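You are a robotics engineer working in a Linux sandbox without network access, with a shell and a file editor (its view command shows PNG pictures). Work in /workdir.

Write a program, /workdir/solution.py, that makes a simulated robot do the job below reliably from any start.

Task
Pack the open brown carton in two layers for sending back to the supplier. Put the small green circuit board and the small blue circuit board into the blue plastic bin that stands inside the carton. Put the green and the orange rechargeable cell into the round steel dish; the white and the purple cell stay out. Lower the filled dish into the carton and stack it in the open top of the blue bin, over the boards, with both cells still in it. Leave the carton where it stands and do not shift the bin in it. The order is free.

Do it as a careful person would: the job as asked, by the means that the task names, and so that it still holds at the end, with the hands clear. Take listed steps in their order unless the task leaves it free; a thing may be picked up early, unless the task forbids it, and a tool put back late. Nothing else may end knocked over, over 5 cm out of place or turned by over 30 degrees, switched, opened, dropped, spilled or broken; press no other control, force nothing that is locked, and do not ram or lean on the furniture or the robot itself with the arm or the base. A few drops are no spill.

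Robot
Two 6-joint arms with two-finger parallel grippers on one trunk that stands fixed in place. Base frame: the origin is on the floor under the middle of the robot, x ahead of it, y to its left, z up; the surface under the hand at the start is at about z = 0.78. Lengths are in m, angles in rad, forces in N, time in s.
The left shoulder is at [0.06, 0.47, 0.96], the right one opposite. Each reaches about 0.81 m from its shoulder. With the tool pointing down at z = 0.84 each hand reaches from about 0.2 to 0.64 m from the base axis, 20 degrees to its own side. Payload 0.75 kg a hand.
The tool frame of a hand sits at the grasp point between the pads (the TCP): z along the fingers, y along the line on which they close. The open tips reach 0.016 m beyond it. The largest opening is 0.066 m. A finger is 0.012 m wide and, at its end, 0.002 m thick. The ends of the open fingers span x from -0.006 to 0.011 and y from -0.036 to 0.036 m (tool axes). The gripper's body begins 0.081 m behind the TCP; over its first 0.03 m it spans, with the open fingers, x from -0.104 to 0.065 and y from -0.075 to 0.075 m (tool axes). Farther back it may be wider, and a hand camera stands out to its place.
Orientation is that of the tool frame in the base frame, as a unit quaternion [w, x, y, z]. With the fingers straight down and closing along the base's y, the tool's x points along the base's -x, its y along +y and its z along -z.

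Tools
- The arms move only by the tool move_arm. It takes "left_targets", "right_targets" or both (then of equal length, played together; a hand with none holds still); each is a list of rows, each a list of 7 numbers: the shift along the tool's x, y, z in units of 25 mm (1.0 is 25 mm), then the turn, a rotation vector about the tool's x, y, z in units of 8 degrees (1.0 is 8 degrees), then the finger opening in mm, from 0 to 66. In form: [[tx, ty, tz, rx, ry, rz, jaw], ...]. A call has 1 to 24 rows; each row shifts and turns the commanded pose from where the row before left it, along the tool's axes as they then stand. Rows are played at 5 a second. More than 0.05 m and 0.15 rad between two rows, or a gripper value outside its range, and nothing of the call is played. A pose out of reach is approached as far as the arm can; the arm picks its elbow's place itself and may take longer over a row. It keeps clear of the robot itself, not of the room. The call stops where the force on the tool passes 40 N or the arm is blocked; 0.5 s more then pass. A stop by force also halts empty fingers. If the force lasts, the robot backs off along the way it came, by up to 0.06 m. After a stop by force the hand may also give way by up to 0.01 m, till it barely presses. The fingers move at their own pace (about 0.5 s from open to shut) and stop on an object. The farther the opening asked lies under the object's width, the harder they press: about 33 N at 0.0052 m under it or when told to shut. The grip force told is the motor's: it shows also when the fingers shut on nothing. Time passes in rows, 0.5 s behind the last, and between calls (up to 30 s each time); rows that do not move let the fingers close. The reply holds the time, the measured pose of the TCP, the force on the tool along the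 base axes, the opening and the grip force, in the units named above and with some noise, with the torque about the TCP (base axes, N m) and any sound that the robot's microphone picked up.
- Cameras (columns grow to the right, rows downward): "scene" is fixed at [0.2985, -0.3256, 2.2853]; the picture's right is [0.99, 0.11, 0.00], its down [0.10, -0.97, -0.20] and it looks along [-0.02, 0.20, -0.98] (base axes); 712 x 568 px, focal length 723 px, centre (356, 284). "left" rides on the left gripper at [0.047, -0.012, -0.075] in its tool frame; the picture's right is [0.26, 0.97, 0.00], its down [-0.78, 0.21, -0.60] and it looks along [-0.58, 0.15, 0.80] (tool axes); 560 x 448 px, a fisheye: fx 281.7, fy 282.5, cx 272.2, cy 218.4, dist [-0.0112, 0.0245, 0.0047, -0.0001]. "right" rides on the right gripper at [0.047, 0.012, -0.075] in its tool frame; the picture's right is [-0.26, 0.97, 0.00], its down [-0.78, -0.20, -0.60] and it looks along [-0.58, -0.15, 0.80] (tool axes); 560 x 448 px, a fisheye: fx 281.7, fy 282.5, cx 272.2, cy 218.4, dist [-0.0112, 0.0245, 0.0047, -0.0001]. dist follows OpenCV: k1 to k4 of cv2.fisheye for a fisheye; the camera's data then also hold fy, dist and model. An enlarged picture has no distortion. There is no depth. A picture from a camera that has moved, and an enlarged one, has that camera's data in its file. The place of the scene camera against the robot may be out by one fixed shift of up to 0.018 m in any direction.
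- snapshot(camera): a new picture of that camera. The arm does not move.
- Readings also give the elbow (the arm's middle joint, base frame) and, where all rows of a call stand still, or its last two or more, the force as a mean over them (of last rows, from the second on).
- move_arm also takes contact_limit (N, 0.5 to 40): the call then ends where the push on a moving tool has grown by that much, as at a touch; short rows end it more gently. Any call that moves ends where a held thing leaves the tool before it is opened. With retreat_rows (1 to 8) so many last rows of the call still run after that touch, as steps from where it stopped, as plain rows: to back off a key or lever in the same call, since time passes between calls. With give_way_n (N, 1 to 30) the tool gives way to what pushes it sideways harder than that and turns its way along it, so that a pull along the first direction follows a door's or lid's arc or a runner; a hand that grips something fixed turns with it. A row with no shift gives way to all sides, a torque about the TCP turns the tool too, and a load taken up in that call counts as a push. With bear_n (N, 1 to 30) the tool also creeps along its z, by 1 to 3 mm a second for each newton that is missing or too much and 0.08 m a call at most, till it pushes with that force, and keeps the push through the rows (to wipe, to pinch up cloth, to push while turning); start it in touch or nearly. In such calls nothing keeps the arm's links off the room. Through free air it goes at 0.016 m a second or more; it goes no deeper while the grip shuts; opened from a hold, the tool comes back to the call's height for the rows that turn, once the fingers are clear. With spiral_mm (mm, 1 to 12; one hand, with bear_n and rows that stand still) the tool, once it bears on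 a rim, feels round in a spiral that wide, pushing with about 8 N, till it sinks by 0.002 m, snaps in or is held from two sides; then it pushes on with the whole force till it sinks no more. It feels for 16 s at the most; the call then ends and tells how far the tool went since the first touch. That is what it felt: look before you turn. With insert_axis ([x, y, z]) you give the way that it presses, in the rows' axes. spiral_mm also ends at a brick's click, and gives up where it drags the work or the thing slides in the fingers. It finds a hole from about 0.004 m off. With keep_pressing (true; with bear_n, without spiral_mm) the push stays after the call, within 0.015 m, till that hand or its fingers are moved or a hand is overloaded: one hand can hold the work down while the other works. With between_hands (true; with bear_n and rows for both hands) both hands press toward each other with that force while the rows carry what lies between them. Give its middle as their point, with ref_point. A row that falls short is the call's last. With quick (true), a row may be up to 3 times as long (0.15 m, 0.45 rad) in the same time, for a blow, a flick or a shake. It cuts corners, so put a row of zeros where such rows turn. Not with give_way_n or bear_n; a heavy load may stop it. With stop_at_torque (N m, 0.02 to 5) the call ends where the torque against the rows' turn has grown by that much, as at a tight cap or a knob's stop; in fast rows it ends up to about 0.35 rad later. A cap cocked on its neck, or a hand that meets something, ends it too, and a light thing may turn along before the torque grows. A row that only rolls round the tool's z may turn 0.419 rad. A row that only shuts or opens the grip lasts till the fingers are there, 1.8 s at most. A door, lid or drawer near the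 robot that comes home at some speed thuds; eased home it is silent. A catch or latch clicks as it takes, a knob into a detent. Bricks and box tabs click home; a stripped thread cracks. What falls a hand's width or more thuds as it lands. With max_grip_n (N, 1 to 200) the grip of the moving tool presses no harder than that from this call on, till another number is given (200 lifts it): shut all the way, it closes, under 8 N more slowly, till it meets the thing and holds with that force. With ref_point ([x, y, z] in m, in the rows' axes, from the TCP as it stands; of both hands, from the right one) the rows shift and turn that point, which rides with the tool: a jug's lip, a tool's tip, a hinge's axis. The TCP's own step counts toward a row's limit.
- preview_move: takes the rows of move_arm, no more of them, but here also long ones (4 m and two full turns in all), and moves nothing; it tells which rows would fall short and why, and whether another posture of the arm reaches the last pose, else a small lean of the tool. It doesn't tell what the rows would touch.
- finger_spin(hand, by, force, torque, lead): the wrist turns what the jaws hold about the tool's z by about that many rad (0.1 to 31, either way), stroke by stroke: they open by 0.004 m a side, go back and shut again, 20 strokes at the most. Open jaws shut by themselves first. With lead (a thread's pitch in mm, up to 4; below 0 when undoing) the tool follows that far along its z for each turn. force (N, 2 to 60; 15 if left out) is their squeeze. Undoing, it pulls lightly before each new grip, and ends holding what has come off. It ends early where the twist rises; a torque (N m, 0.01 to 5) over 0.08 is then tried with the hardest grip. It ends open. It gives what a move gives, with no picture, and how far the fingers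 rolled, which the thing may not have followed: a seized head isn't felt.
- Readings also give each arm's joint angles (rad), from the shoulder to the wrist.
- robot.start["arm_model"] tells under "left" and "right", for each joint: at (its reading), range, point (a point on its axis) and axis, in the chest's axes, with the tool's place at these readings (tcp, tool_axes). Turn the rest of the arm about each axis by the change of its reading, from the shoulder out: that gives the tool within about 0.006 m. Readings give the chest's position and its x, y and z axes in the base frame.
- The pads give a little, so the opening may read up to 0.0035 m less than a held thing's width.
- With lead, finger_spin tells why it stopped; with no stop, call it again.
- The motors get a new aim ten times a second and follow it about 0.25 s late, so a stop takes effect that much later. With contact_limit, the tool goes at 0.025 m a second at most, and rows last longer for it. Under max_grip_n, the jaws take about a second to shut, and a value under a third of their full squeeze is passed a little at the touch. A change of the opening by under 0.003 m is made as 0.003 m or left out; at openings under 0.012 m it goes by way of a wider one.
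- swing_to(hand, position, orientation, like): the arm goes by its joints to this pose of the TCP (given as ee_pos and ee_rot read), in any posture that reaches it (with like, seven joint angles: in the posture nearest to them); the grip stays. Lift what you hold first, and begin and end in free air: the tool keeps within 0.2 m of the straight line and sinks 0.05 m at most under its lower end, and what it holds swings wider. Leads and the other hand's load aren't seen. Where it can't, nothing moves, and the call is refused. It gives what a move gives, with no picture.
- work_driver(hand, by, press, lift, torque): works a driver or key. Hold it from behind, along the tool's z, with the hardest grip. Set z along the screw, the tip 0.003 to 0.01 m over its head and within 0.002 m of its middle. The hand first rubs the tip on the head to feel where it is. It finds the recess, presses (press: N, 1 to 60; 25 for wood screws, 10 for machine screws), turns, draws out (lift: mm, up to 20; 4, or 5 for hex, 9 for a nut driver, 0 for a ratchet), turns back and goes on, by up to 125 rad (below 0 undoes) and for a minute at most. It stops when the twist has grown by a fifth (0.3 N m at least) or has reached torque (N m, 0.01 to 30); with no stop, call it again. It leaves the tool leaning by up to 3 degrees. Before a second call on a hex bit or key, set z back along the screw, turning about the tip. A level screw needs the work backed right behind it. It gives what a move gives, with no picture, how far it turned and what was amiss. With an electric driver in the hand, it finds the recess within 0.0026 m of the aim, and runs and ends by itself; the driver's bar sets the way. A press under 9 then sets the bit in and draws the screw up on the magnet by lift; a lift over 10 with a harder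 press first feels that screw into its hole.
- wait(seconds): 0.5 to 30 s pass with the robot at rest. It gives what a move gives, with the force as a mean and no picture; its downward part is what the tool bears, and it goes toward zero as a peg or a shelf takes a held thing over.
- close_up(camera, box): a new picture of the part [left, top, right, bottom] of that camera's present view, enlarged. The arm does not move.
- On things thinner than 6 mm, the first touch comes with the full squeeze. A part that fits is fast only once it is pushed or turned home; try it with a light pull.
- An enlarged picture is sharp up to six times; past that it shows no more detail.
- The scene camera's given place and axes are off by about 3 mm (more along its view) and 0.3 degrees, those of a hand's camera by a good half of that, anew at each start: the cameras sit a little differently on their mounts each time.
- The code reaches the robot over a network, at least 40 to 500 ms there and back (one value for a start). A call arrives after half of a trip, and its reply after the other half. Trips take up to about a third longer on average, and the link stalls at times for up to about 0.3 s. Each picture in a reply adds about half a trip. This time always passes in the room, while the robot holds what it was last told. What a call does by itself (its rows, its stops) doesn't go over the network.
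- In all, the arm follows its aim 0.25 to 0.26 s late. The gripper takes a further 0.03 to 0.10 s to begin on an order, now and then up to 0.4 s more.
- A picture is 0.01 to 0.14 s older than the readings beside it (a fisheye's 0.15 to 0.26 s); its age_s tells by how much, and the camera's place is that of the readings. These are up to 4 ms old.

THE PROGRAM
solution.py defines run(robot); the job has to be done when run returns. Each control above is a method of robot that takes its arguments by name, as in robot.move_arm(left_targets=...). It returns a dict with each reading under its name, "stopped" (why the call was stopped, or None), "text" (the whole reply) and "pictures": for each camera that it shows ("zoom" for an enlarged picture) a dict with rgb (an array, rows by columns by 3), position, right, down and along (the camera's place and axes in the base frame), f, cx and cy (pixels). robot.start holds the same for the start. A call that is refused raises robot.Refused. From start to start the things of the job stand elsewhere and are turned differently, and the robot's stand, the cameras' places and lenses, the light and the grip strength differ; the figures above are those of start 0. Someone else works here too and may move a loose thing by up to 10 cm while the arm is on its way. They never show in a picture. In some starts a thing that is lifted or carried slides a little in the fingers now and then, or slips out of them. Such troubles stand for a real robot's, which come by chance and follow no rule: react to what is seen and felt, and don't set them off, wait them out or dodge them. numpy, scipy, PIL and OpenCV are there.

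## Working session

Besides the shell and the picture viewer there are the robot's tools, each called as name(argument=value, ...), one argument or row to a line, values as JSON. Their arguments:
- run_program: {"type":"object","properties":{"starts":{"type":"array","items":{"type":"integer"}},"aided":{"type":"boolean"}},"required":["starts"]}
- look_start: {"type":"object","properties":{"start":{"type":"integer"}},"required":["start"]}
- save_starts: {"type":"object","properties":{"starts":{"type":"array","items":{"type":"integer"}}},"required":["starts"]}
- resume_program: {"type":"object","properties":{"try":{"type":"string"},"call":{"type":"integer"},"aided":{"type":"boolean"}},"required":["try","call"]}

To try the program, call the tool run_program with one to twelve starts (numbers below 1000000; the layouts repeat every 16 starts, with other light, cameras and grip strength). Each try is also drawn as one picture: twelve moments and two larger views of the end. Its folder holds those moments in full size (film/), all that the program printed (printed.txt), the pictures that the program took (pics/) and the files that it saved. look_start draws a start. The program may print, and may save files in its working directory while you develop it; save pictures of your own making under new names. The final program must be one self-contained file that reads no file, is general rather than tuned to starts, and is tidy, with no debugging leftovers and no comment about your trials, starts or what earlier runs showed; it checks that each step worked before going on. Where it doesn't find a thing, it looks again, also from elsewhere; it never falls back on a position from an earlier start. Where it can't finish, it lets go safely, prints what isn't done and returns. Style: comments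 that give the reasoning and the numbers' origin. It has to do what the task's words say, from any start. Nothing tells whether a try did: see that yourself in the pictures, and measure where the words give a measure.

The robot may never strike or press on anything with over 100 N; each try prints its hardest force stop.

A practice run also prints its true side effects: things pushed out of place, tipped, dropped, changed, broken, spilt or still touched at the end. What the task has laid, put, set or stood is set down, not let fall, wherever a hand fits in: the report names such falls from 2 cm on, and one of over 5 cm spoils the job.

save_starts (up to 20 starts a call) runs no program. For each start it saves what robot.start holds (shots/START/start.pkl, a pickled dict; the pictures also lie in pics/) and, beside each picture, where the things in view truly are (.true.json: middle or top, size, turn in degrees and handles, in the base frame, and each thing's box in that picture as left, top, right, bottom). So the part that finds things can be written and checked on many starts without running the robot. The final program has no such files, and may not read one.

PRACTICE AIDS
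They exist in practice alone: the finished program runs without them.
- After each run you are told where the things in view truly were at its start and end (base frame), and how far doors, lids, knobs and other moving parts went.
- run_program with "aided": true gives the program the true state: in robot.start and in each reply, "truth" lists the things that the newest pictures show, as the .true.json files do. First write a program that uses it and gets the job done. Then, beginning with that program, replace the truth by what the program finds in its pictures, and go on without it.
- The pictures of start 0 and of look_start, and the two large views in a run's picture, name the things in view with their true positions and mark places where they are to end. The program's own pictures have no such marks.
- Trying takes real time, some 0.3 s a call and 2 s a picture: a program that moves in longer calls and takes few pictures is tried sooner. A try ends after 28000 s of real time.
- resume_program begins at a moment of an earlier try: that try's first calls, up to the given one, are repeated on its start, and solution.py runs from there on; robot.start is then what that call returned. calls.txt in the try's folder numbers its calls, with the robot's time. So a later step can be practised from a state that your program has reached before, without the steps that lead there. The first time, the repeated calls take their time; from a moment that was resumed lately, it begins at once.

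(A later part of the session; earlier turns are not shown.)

View /tmp/m0.png

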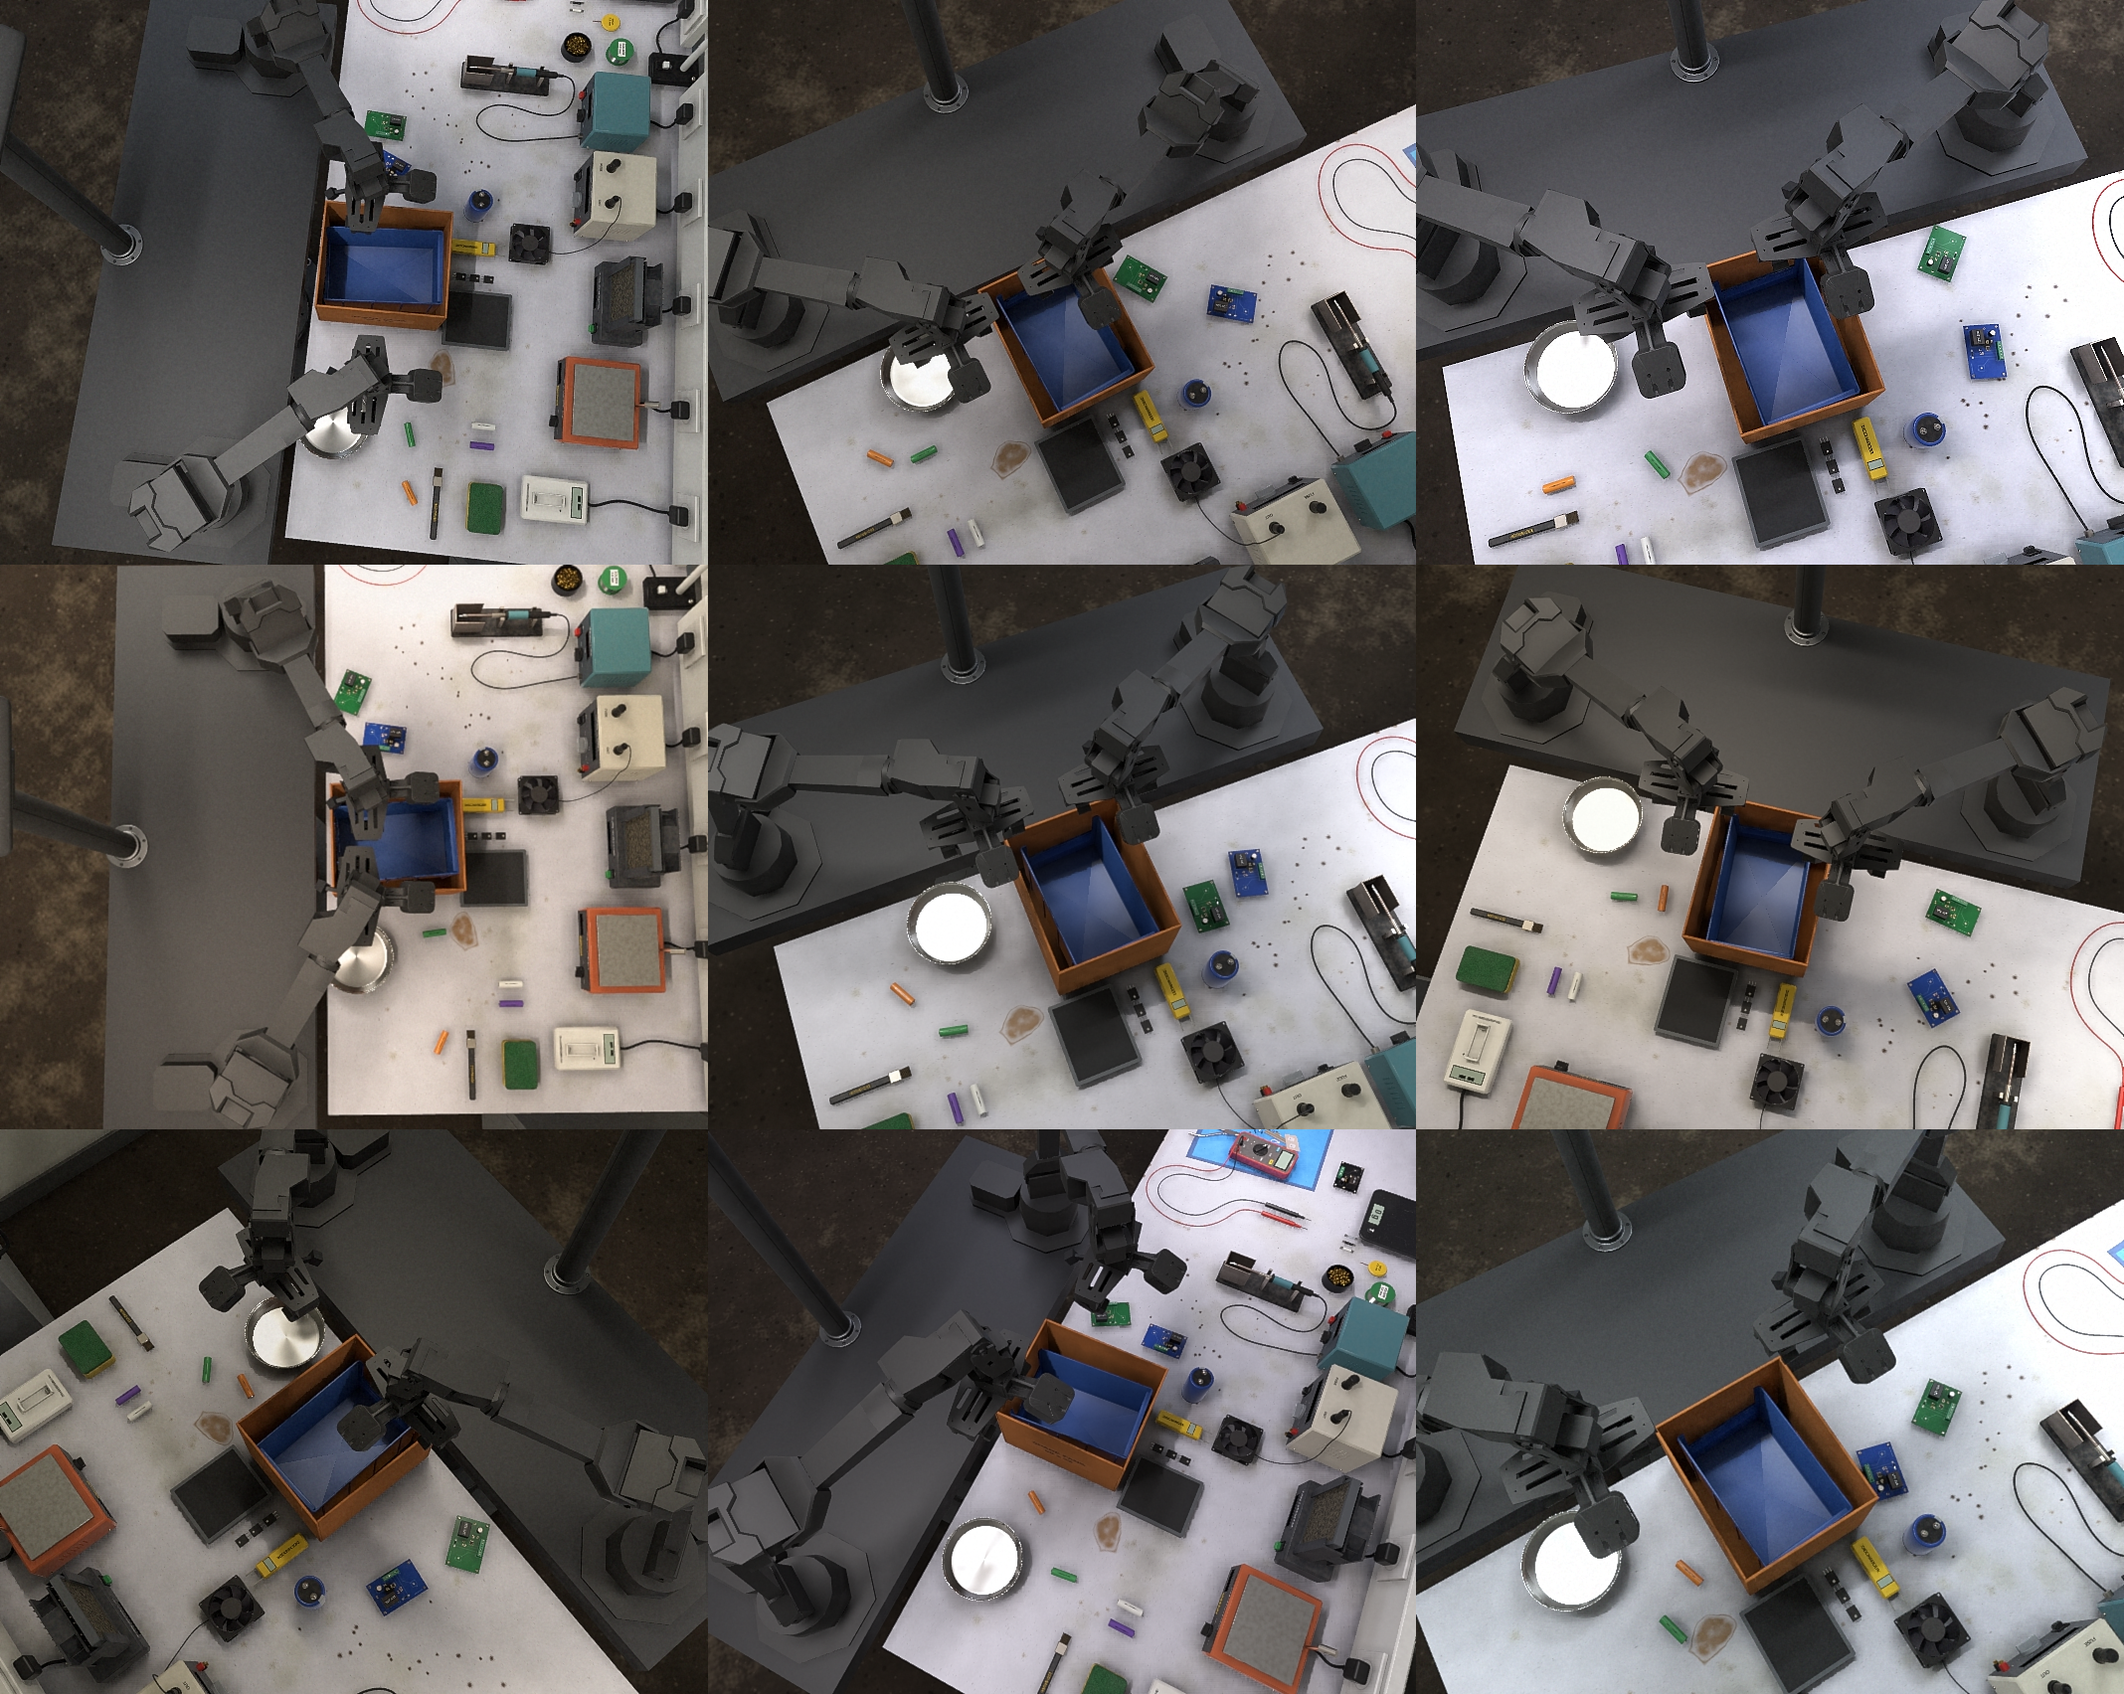

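View /tmp/m1.png

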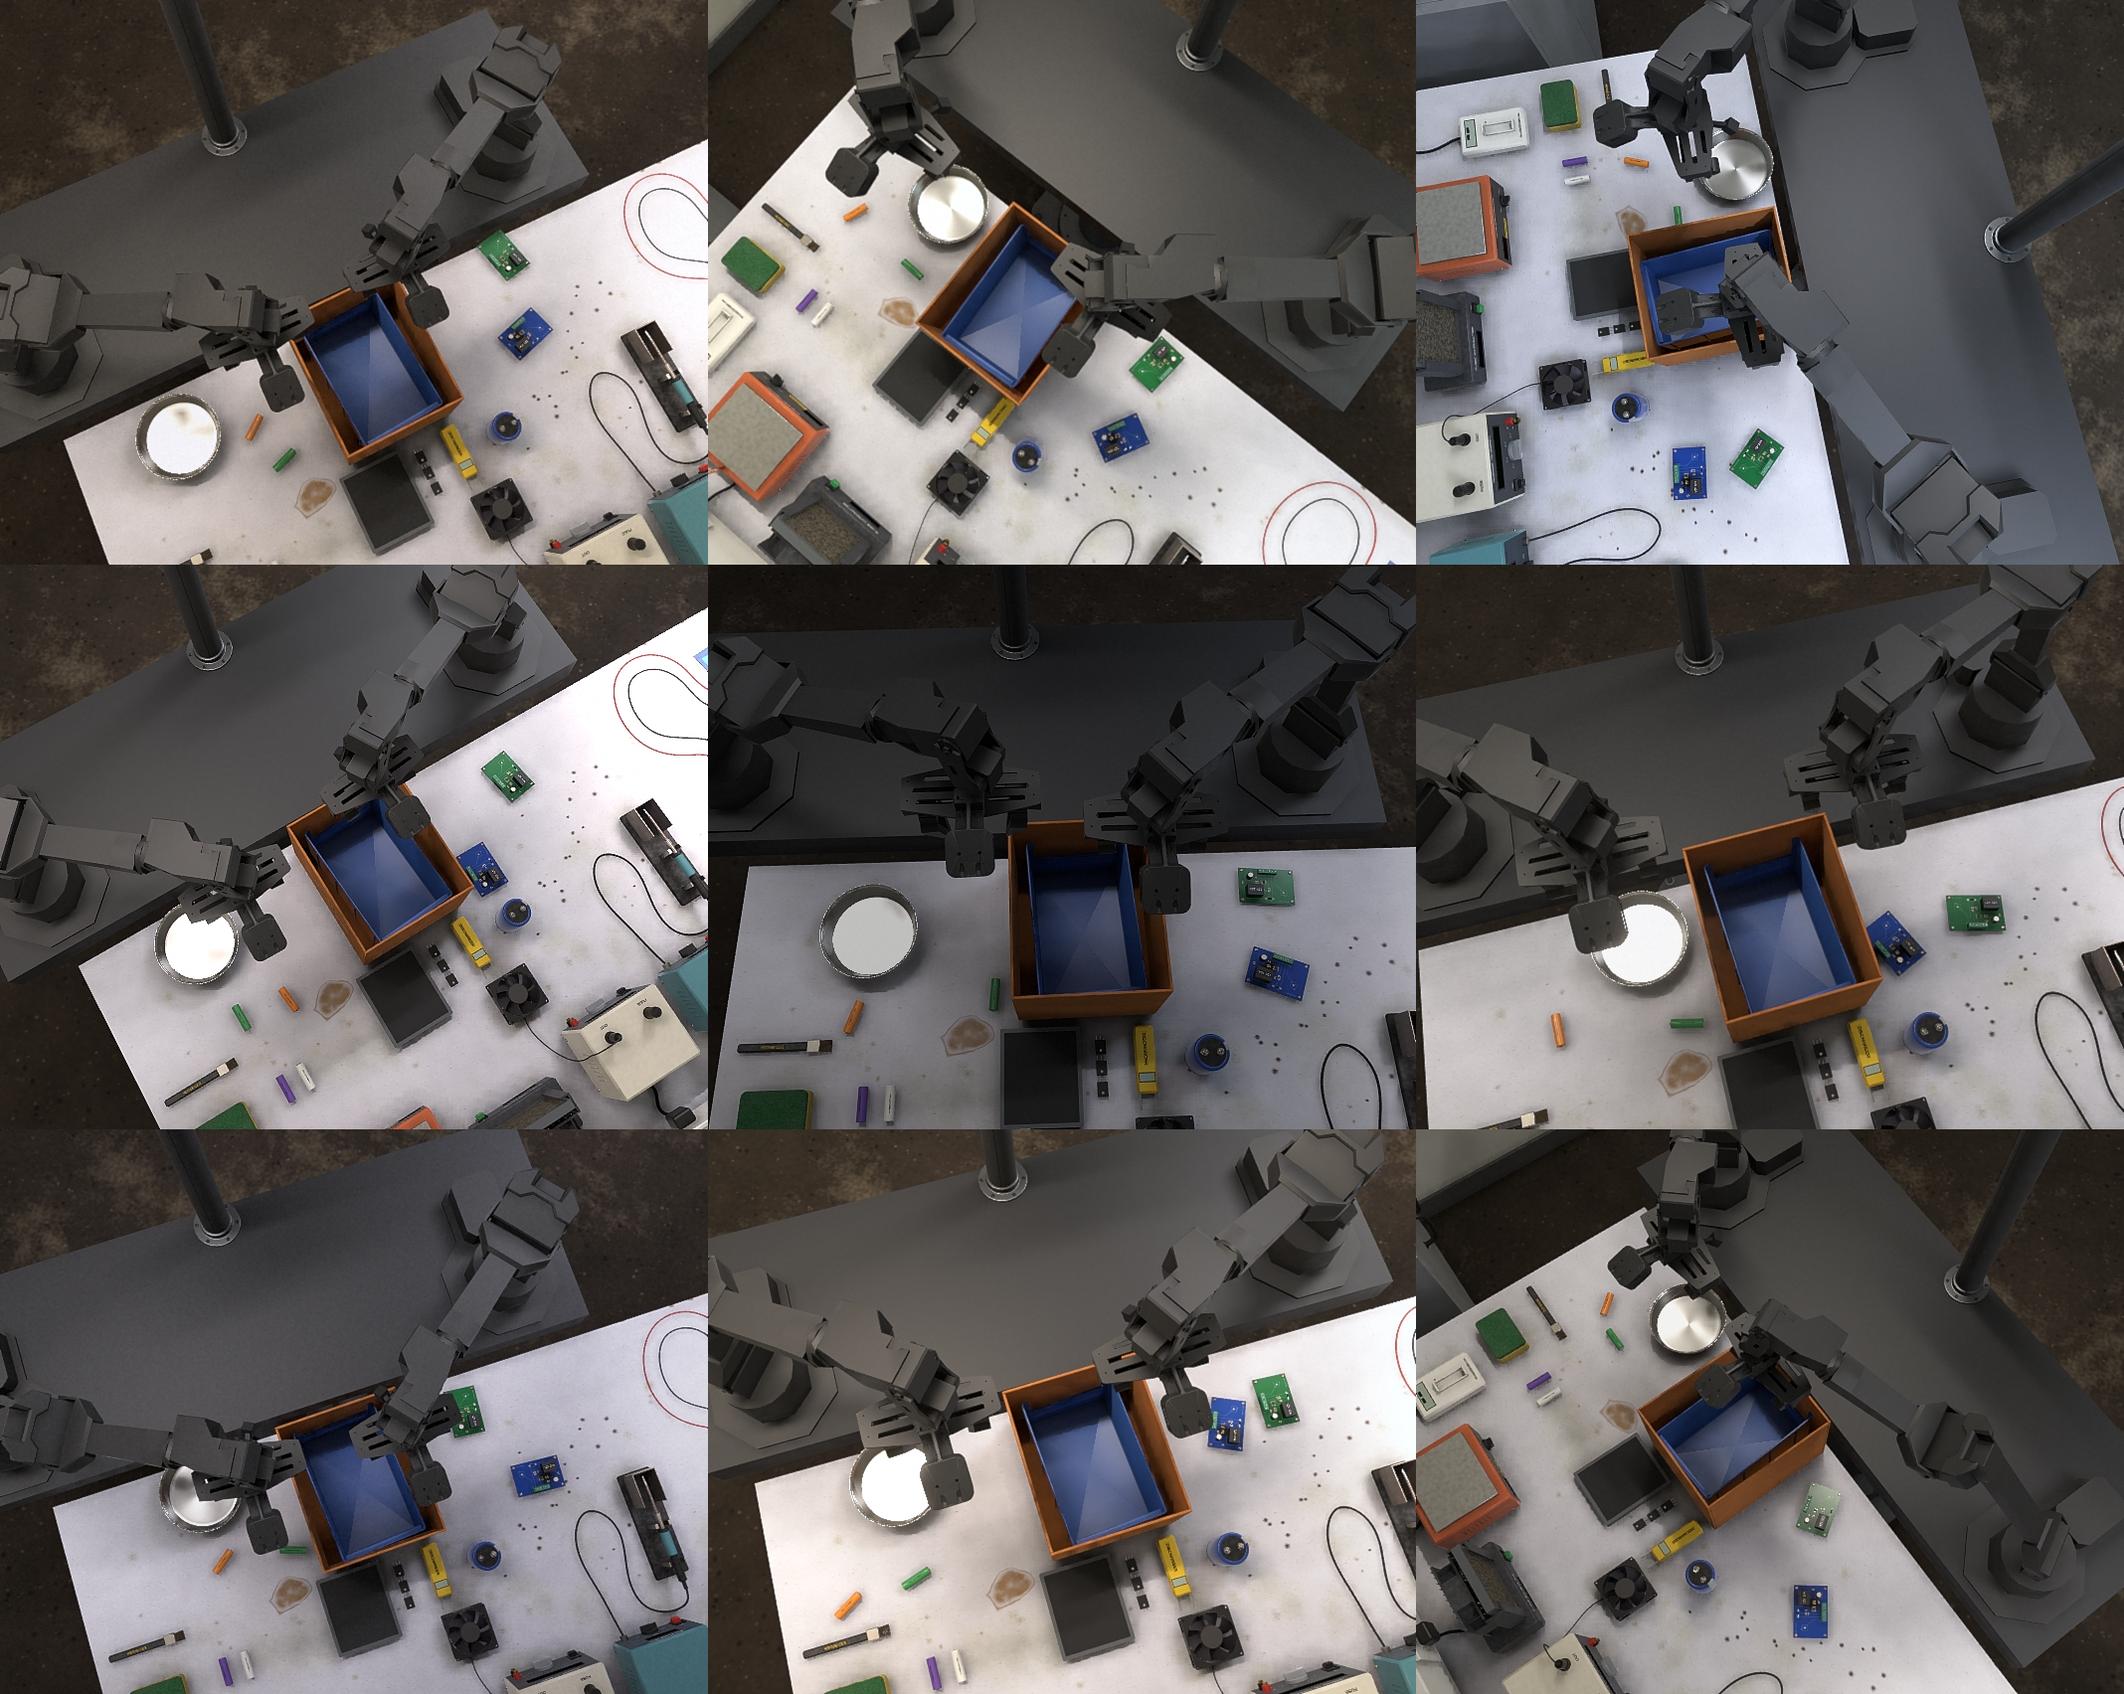

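```bash
cd /workdir; python3 -c "
import json,pickle
allnames={}
for i in range(20):
    s=pickle.load(open(f'shots/{i}/start.pkl','rb'))
    print('==',i, s['left_ee_pos'], s['right_ee_pos'], s['pictures']['scene']['position'], s['pictures']['scene']['f'], s['arm_model']['left']['point'][1], s['pictures']['left']['f'])
    seen={}
    for c in ['scene','left','right']:
        for t in json.load(open(f'shots/{i}/pics/000_{c}.true.json'))['things']:
            seen.setdefault(t['name'],t)
            allnames.setdefault(t['name'],t)
    if i<7: continue
    print('   ', ' | '.join('%s %s %s'%(n[:12],t.get('centre',t.get('top'))[:2],t.get('yaw')) for n,t in sorted(seen.items()) if any(k in n for k in ['relay board','green rech','orange rech','carton','bin','steel'])))
for n,t in allnames.items(): print(t)
"
python3 -c "
from PIL import Image
W=Image.new('RGB',(560*4,448*3))
for j in range(6):
    W.paste(Image.open(f'/workdir/shots/{j}/pics/000_left.png'),((j%2)*1120,(j//2)*448))
    W.paste(Image.open(f'/workdir/shots/{j}/pics/000_right.png'),((j%2)*1120+560,(j//2)*448))
W.save(f'/tmp/m0.png')
"
```

```text
== 0 [0.2845, 0.0598, 1.0956] [0.3267, -0.2612, 1.0972] [ 0.2985 -0.3256  2.2853] 723.0 [0.06, 0.47, 0.0] 281.7
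== 1 [0.288, 0.0354, 1.0949] [0.3059, -0.178, 1.0963] [ 0.5361 -0.1175  2.2408] 780.3 [0.06, 0.47, 0.0] 281.7
== 2 [0.2862, 0.0496, 1.0944] [0.3149, -0.1631, 1.0964] [ 0.5468 -0.0875  1.8935] 677.9 [0.06, 0.47, 0.0] 281.7
== 3 [0.2855, 0.0539, 1.0952] [0.2651, -0.119, 1.1229] [ 0.2596 -0.1531  2.3014] 724.3 [0.06, 0.47, 0.0] 281.7
== 4 [0.2743, 0.0959, 1.0961] [0.2727, -0.0992, 1.0957] [ 0.7124 -0.1371  2.1413] 780.3 [0.06, 0.47, 0.0] 281.7
== 5 [0.3114, 0.1698, 1.0969] [0.2828, -0.0652, 1.0951] [0.6236 0.1389 2.209 ] 780.3 [0.06, 0.47, 0.0] 281.7
== 6 [0.2757, 0.0924, 1.0958] [0.3075, -0.1757, 1.0966] [0.5414 0.3205 2.149 ] 780.3 [0.06, 0.47, 0.0] 281.7
== 7 [0.3128, 0.1667, 1.0961] [0.2705, -0.1036, 1.1293] [ 0.4671 -0.2852  1.8202] 524.5 [0.06, 0.47, 0.0] 281.7
    burnt blue r [0.428, 0.307] 2.0 | green rechar [0.443, -0.242] 97.0 | green relay  [0.291, 0.317] -152.0 | open carton [0.34, 0.05] -3.0 | orange recha [0.334, -0.141] 57.0 | repair bin [0.34, 0.049] -86.0 | steel parts  [0.295, -0.283] 55.0
== 8 [0.2691, 0.1088, 1.0968] [0.3032, -0.1841, 1.1228] [ 0.5748 -0.1314  1.8261] 661.9 [0.06, 0.47, 0.0] 281.7
    burnt blue r [0.409, 0.183] -15.0 | green rechar [0.45, -0.225] -73.0 | green relay  [0.364, 0.327] 123.0 | open carton [0.34, 0.0] -3.0 | orange recha [0.388, -0.165] 109.0 | repair bin [0.34, -0.001] -86.0 | steel parts  [0.285, -0.306] 95.0
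== 9 [0.2645, 0.1202, 1.0962] [0.2765, -0.0897, 1.12] [ 0.5673 -0.0823  2.2113] 780.3 [0.06, 0.47, 0.0] 281.7
    burnt blue r [0.393, 0.351] -74.0 | green rechar [0.407, -0.152] 20.0 | green relay  [0.238, 0.39] 12.0 | open carton [0.34, 0.05] -3.0 | orange recha [0.331, -0.179] -141.0 | repair bin [0.34, 0.049] -86.0 | steel parts  [0.291, -0.303] -180.0
== 10 [0.3156, 0.162, 1.0959] [0.3125, -0.1674, 1.0968] [0.4137 0.1758 1.885 ] 590.7 [0.06, 0.47, 0.0] 281.7
    burnt blue r [0.457, 0.335] -28.0 | green rechar [0.46, -0.163] -3.0 | green relay  [0.311, 0.305] 174.0 | open carton [0.39, 0.05] -3.0 | orange recha [0.445, -0.322] -108.0 | repair bin [0.39, 0.049] -86.0 | steel parts  [0.323, -0.183] -178.0
== 11 [0.276, 0.0903, 1.0965] [0.3159, -0.1607, 1.0966] [0.3001 0.1943 1.8694] 575.9 [0.06, 0.47, 0.0] 281.7
    burnt blue r [0.451, 0.304] 82.0 | green rechar [0.395, -0.174] 177.0 | green relay  [0.327, 0.302] -136.0 | open carton [0.34, 0.0] -3.0 | orange recha [0.458, -0.305] 68.0 | repair bin [0.34, -0.001] -86.0 | steel parts  [0.266, -0.252] 15.0
== 12 [0.2811, 0.073, 1.0961] [0.3121, -0.1667, 1.0966] [ 0.5894 -0.1318  2.203 ] 780.3 [0.06, 0.47, 0.0] 281.7
    burnt blue r [0.426, 0.229] 0.0 | green rechar [0.433, -0.288] 91.0 | green relay  [0.297, 0.372] 9.0 | open carton [0.34, 0.05] -3.0 | orange recha [0.45, -0.2] -84.0 | repair bin [0.34, 0.049] -86.0 | steel parts  [0.28, -0.29] 150.0
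== 13 [0.3157, 0.1616, 1.0966] [0.2872, -0.0412, 1.0947] [0.6144 0.059  1.8369] 685.7 [0.06, 0.47, 0.0] 281.7
    burnt blue r [0.408, 0.402] -112.0 | green rechar [0.428, -0.039] -95.0 | green relay  [0.264, 0.406] -95.0 | open carton [0.34, 0.1] -3.0 | orange recha [0.455, -0.253] -110.0 | repair bin [0.34, 0.099] -86.0 | steel parts  [0.328, -0.231] 89.0
== 14 [0.271, 0.1042, 1.0961] [0.2987, -0.1906, 1.0966] [ 0.6133 -0.0871  1.8207] 678.6 [0.06, 0.47, 0.0] 281.7
    burnt blue r [0.382, 0.179] 23.0 | green rechar [0.421, -0.163] 166.0 | green relay  [0.369, 0.323] 75.0 | open carton [0.34, 0.0] -3.0 | orange recha [0.382, -0.351] -87.0 | repair bin [0.34, -0.001] -86.0 | steel parts  [0.282, -0.204] -89.0
== 15 [0.3054, 0.1799, 1.0965] [0.2876, -0.0403, 1.0947] [0.4304 0.0684 2.2265] 780.3 [0.06, 0.47, 0.0] 281.7
    burnt blue r [0.428, 0.42] 86.0 | green rechar [0.414, -0.052] 161.0 | green relay  [0.271, 0.331] -5.0 | open carton [0.34, 0.1] -3.0 | orange recha [0.393, -0.178] 37.0 | repair bin [0.34, 0.099] -86.0 | steel parts  [0.261, -0.175] 7.0
== 16 [0.2793, 0.0806, 1.096] [0.2967, -0.1938, 1.1278] [ 0.5199 -0.1023  1.9351] 687.7 [0.06, 0.47, 0.0] 281.7
    burnt blue r [0.329, 0.251] -24.0 | green rechar [0.43, -0.322] 18.0 | green relay  [0.314, 0.347] -4.0 | open carton [0.34, 0.0] -3.0 | orange recha [0.44, -0.437] 31.0 | repair bin [0.34, -0.001] -86.0 | steel parts  [0.271, -0.313] -88.0
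== 17 [0.2882, 0.0332, 1.0948] [0.2935, -0.1985, 1.097] [0.5283 0.3768 2.1812] 780.3 [0.06, 0.47, 0.0] 281.7
    burnt blue r [0.407, 0.324] -127.0 | green rechar [0.413, -0.321] -180.0 | green relay  [0.287, 0.187] 34.0 | open carton [0.34, 0.0] -3.0 | orange recha [0.385, -0.396] 130.0 | repair bin [0.34, -0.001] -86.0 | steel parts  [0.276, -0.261] -111.0
== 18 [0.2829, 0.0659, 1.0951] [0.3007, -0.1873, 1.0968] [ 0.3641 -0.049   2.2882] 591.7 [0.06, 0.47, 0.0] 281.7
    burnt blue r [0.437, 0.321] 167.0 | green rechar [0.457, -0.245] -64.0 | green relay  [0.255, 0.315] -40.0 | open carton [0.34, 0.0] -3.0 | orange recha [0.441, -0.401] -179.0 | repair bin [0.34, -0.001] -86.0 | steel parts  [0.27, -0.335] 16.0
== 19 [0.2852, 0.0541, 1.0949] [0.3035, -0.1831, 1.1286] [ 0.3092 -0.3165  2.2723] 698.6 [0.06, 0.47, 0.0] 281.7
    burnt blue r [0.326, 0.234] -8.0 | green rechar [0.425, -0.183] -83.0 | green relay  [0.257, 0.336] 67.0 | open carton [0.34, 0.0] -3.0 | orange recha [0.433, -0.407] 155.0 | repair bin [0.34, -0.001] -86.0 | steel parts  [0.261, -0.229] 4.0
{'name': 'green relay board', 'centre': [0.314, 0.347, 0.791], 'size': [0.09, 0.06, 0.022], 'yaw': -4.0, 'tilt': 0, 'foot_top_z': [0.78, 0.802], 'box': [366, 111, 409, 142]}
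{'name': 'repair bin', 'centre': [0.34, -0.001, 0.846], 'size': [0.15, 0.235, 0.125], 'yaw': -86.0, 'tilt': 0, 'foot_top_z': [0.784, 0.909], 'handles': [[0.226, -0.009, 0.849]], 'box': [325, 228, 446, 316]}
{'name': 'burnt blue relay board', 'centre': [0.329, 0.251, 0.791], 'size': [0.09, 0.06, 0.022], 'yaw': -24.0, 'tilt': 0, 'foot_top_z': [0.78, 0.802], 'box': [385, 150, 414, 177]}
{'name': 'green rechargeable cell', 'centre': [0.43, -0.322, 0.787], 'size': [0.014, 0.05, 0.014], 'yaw': 18.0, 'tilt': 0, 'foot_top_z': [0.78, 0.794], 'box': [406, 424, 418, 450]}
{'name': 'screw dish', 'top': [0.271, -0.313, 0.794], 'size': [0.094, 0.094], 'yaw': -88.0}
{'name': 'orange rechargeable cell', 'centre': [0.44, -0.437, 0.787], 'size': [0.014, 0.05, 0.014], 'yaw': 31.0, 'tilt': 0, 'foot_top_z': [0.78, 0.794], 'box': [404, 483, 420, 509]}
{'name': 'steel parts dish', 'centre': [0.271, -0.313, 0.801], 'size': [0.15, 0.146, 0.042], 'yaw': -88.0, 'tilt': 0, 'foot_top_z': [0.78, 0.822], 'box': [301, 402, 370, 462]}
{'name': 'open carton', 'centre': [0.34, 0.0, 0.87], 'size': [0.264, 0.227, 0.18], 'yaw': -3.0, 'tilt': 0, 'foot_top_z': [0.78, 0.96], 'box': [316, 201, 456, 333]}
{'name': 'large blue capacitor', 'centre': [0.53, 0.17, 0.822], 'size': [0.05, 0.05, 0.085], 'yaw': -90.0, 'tilt': 0, 'foot_top_z': [0.78, 0.865], 'box': [466, 190, 496, 224]}
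{'name': 'power transistor', 'centre': [0.506, 0.02, 0.782], 'size': [0.016, 0.028, 0.005], 'yaw': -90.0, 'tilt': 0, 'foot_top_z': [0.78, 0.785], 'box': [455, 274, 469, 283]}
{'name': 'yellow capacitor discharger', 'centre': [0.541, 0.085, 0.788], 'size': [0.03, 0.118, 0.016], 'yaw': -90.0, 'tilt': 0, 'foot_top_z': [0.78, 0.796], 'box': [454, 240, 508, 259]}
{'name': 'white rechargeable cell', 'centre': [0.58, -0.29, 0.787], 'size': [0.014, 0.05, 0.014], 'yaw': -90.0, 'tilt': 15, 'foot_top_z': [0.778, 0.796], 'box': [474, 424, 499, 434]}
{'name': 'flux brush', 'centre': [0.495, -0.453, 0.784], 'size': [0.14, 0.019, 0.009], 'yaw': -90.0, 'tilt': 0, 'foot_top_z': [0.78, 0.789], 'handles': [[0.495, -0.465, 0.784]], 'box': [432, 470, 445, 543]}
{'name': 'purple rechargeable cell', 'centre': [0.58, -0.33, 0.787], 'size': [0.014, 0.05, 0.014], 'yaw': -90.0, 'tilt': 15, 'foot_top_z': [0.778, 0.796], 'box': [472, 444, 498, 453]}
{'name': 'fresh carbon filter cassette', 'centre': [0.55, -0.07, 0.787], 'size': [0.12, 0.14, 0.014], 'yaw': -90.0, 'tilt': 0, 'foot_top_z': [0.78, 0.794], 'box': [328, 417, 420, 517]}
{'name': 'test fan rotor', 'centre': [0.65, 0.155, 0.793], 'moves': 'turns', 'axis': [0.0, 0.0, 1.0], 'pivot': [0.65, 0.155, 0.78], 'now': 0.0, 'shut_open': [0.0, 360.0], 'box': [515, 295, 552, 329]}
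```

View /tmp/m0.png

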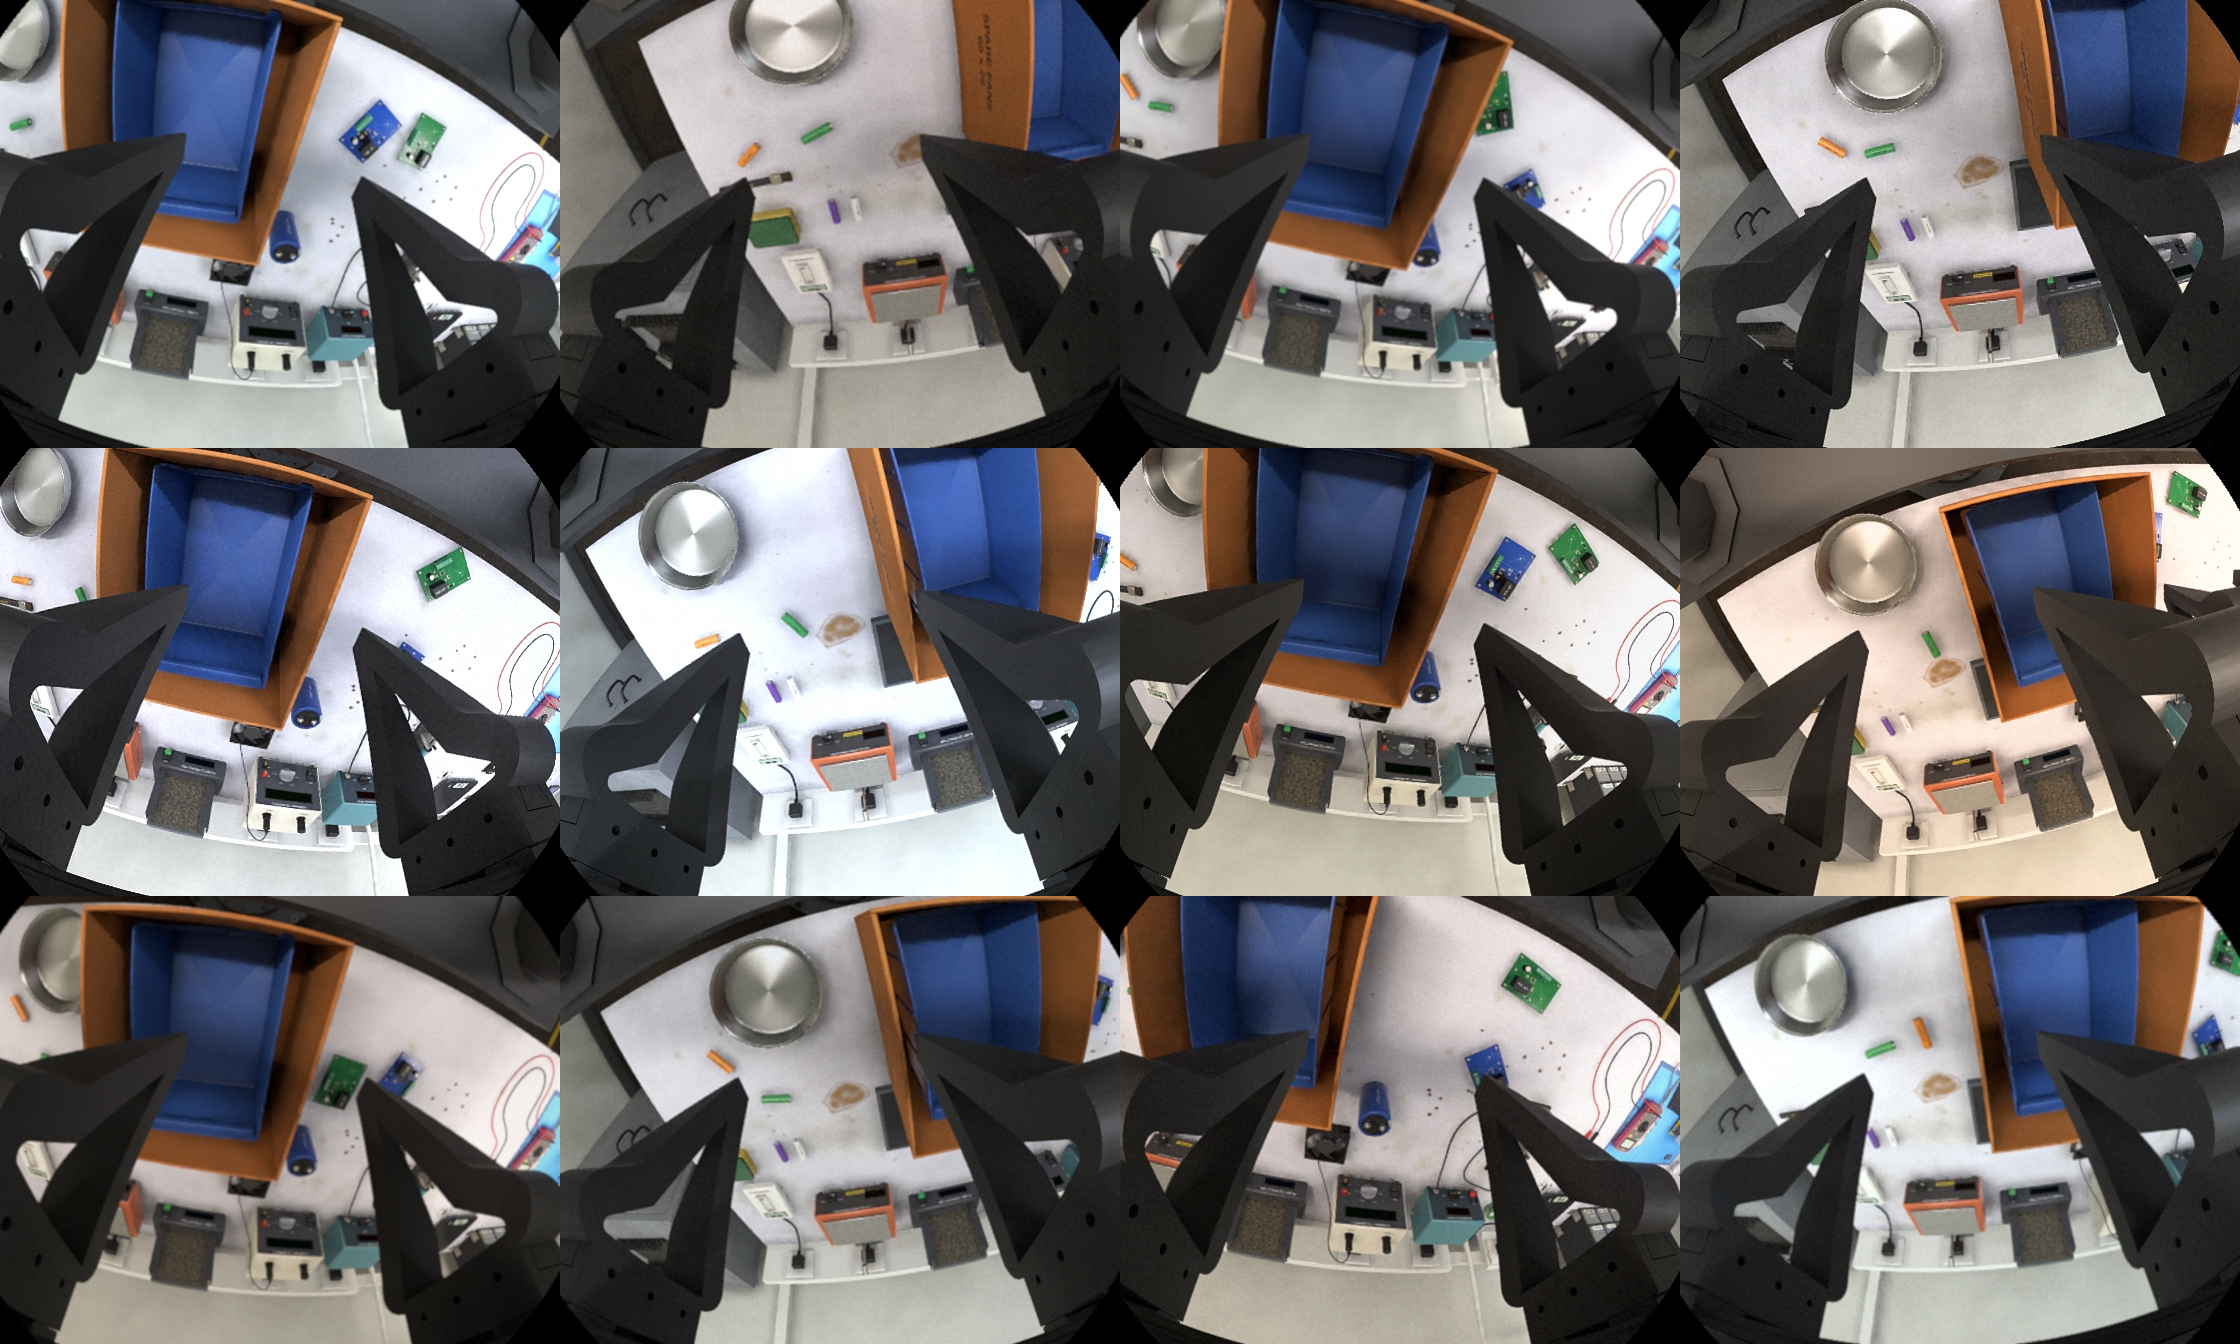

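```bash
mkdir -p /workdir/dev && cd /workdir && cat > dev/base.py <<'EOF'
import numpy as np, pickle, cv2
from scipy.spatial.transform import Rotation as Rot
np.set_printoptions(precision=4, suppress=True, linewidth=160)
DOWN = np.diag([-1.0, 1.0, -1.0])
def rz(a): return Rot.from_rotvec([0, 0, a]).as_matrix()
def rv(v): return Rot.from_rotvec(v).as_matrix()
def q2m(q): return Rot.from_quat([q[1], q[2], q[3], q[0]]).as_matrix()
LOG = []
def keep(tag, r):
    LOG.append((tag, r)); return r
def dump(): pickle.dump(LOG, open('log.pkl', 'wb'))
class Arm:
    def __init__(s, robot, side):
        s.robot, s.side = robot, side
        s.r = robot.start
        s.p, s.R = s.meas(); s.jaw = 66
    def meas(s): return np.array(s.r[s.side + '_ee_pos']), q2m(s.r[s.side + '_ee_rot'])
    def rows(s, p, R, jaw, step, turn):
        w = Rot.from_matrix(s.R.T @ R).as_rotvec(); d = np.asarray(p) - s.p
        n = max(1, int(np.ceil(max(np.linalg.norm(d) / step, np.linalg.norm(w) / turn))))
        out = []; Rc = s.R
        for i in range(n):
            out.append([*(Rc.T @ d / n / 0.025), *(np.degrees(w / n) / 8), jaw]); Rc = Rc @ rv(w / n)
        return [[float(x) for x in r] for r in out]
    def go(s, p, R=None, jaw=None, step=0.03, turn=0.12, hold=0, tag='', **kw):
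        R = s.R if R is None else R
        s.jaw = s.jaw if jaw is None else jaw
        rows = s.rows(p, R, s.jaw, step, turn) + [[0, 0, 0, 0, 0, 0, s.jaw]] * hold
        for i in range(0, len(rows), 24):
            s.r = s.robot.move_arm(**{s.side + '_targets': rows[i:i + 24]}, **kw)
            if s.r['stopped']: break
        s.p, s.R = np.array(p, float), R
        mp, mR = s.meas()
        print(tag, s.side, 't=%.1f' % s.r['clock'], 'cmd', s.p, 'err', (mp - s.p) * 1000, 'rot', np.degrees(Rot.from_matrix(mR @ s.R.T).as_rotvec()).round(2),
              'F', s.r[s.side + '_wrist_force'], 'open', s.r[s.side + '_opening'], s.r[s.side + '_grasp_force'], 'stop', s.r['stopped'], list(s.r.get('pictures', {})))
        keep(tag, s.r)
        return s.r
def proj(pic, P):
    d = np.asarray(P) - pic['position']
    x, y, z = d @ pic['right'], d @ pic['down'], d @ pic['along']
    return np.array([pic['cx'] + pic['f'] * x / z, pic['cy'] + pic['f'] * y / z])
def zoom(robot, P, half, tag):
    u = proj(robot.start['pictures']['scene'], P)
    return keep(tag, robot.close_up(camera='scene', box=[int(u[0] - half * 1.25), int(u[1] - half), int(u[0] + half * 1.25), int(u[1] + half)]))
def truth(r, name):
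    T = r['truth']
    T = T['things'] if isinstance(T, dict) and 'things' in T else T
    for t in T:
        if name in t['name']: return t
EOF
cat > dev/e1.py <<'EOF'
def run(robot):
    print(type(robot.start['truth']), str(robot.start['truth'])[:600])
    keep('start', robot.start)
    L, R = Arm(robot, 'left'), Arm(robot, 'right')
    try:
        for i in range(3): r = L.go(L.p, tag='zero')
        print(r['text']); print([k for k in r])
        L.go([0.25, 0.55, 1.05], DOWN, tag='away')
        R.go([0.25, -0.55, 1.05], DOWN, tag='away')
        keep('scene', robot.snapshot(camera='scene'))
        zoom(robot, [0.34, 0, 0.9], 80, 'zbin')
        zoom(robot, [0.314, 0.347, 0.79], 30, 'zg')
        zoom(robot, [0.329, 0.251, 0.79], 30, 'zb')
        zoom(robot, [0.271, -0.313, 0.8], 48, 'zd')
        for z in (1.0, 0.92, 0.87, 0.84):
            L.go([0.314, 0.347, z], DOWN, tag='g%.2f' % z, hold=2)
            keep('snap', robot.snapshot(camera='left'))
        keep('zl', robot.close_up(camera='left', box=[150, 30, 400, 230]))
        for z in (0.92, 0.86):
            L.go([0.329, 0.251, z], DOWN, tag='b%.2f' % z, hold=2)
        keep('zl', robot.close_up(camera='left', box=[150, 30, 400, 230]))
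        L.go([0.314, 0.347, 1.06], DOWN, tag='up')
        for z in (1.0, 0.92, 0.87):
            R.go([0.28, -0.313, z], DOWN, tag='d%.2f' % z, hold=2)
        R.go([0.28, -0.313, 1.06], DOWN, tag='up')
        L.go([0.34, 0.03, 1.06], DOWN, tag='bin', hold=2)
        L.go([0.34, 0.02, 1.0], DOWN, tag='bin', hold=2)
        L.go([0.34, 0.02, 1.0], rz(-np.pi / 2) @ DOWN, tag='bin', hold=2)
        L.go([0.34, 0.02, 1.0], rz(-np.pi*0.95) @ DOWN, tag='bin', hold=2)
        print(robot.preview_move(left_targets=[[0, 10, 0, 0, 0, 0, 66], [0, 20, 0, 0, 0, 0, 66]])['text'])
    finally:
        dump()
EOF
cat dev/base.py dev/e1.py > solution.py
```

```text
(no output)
```

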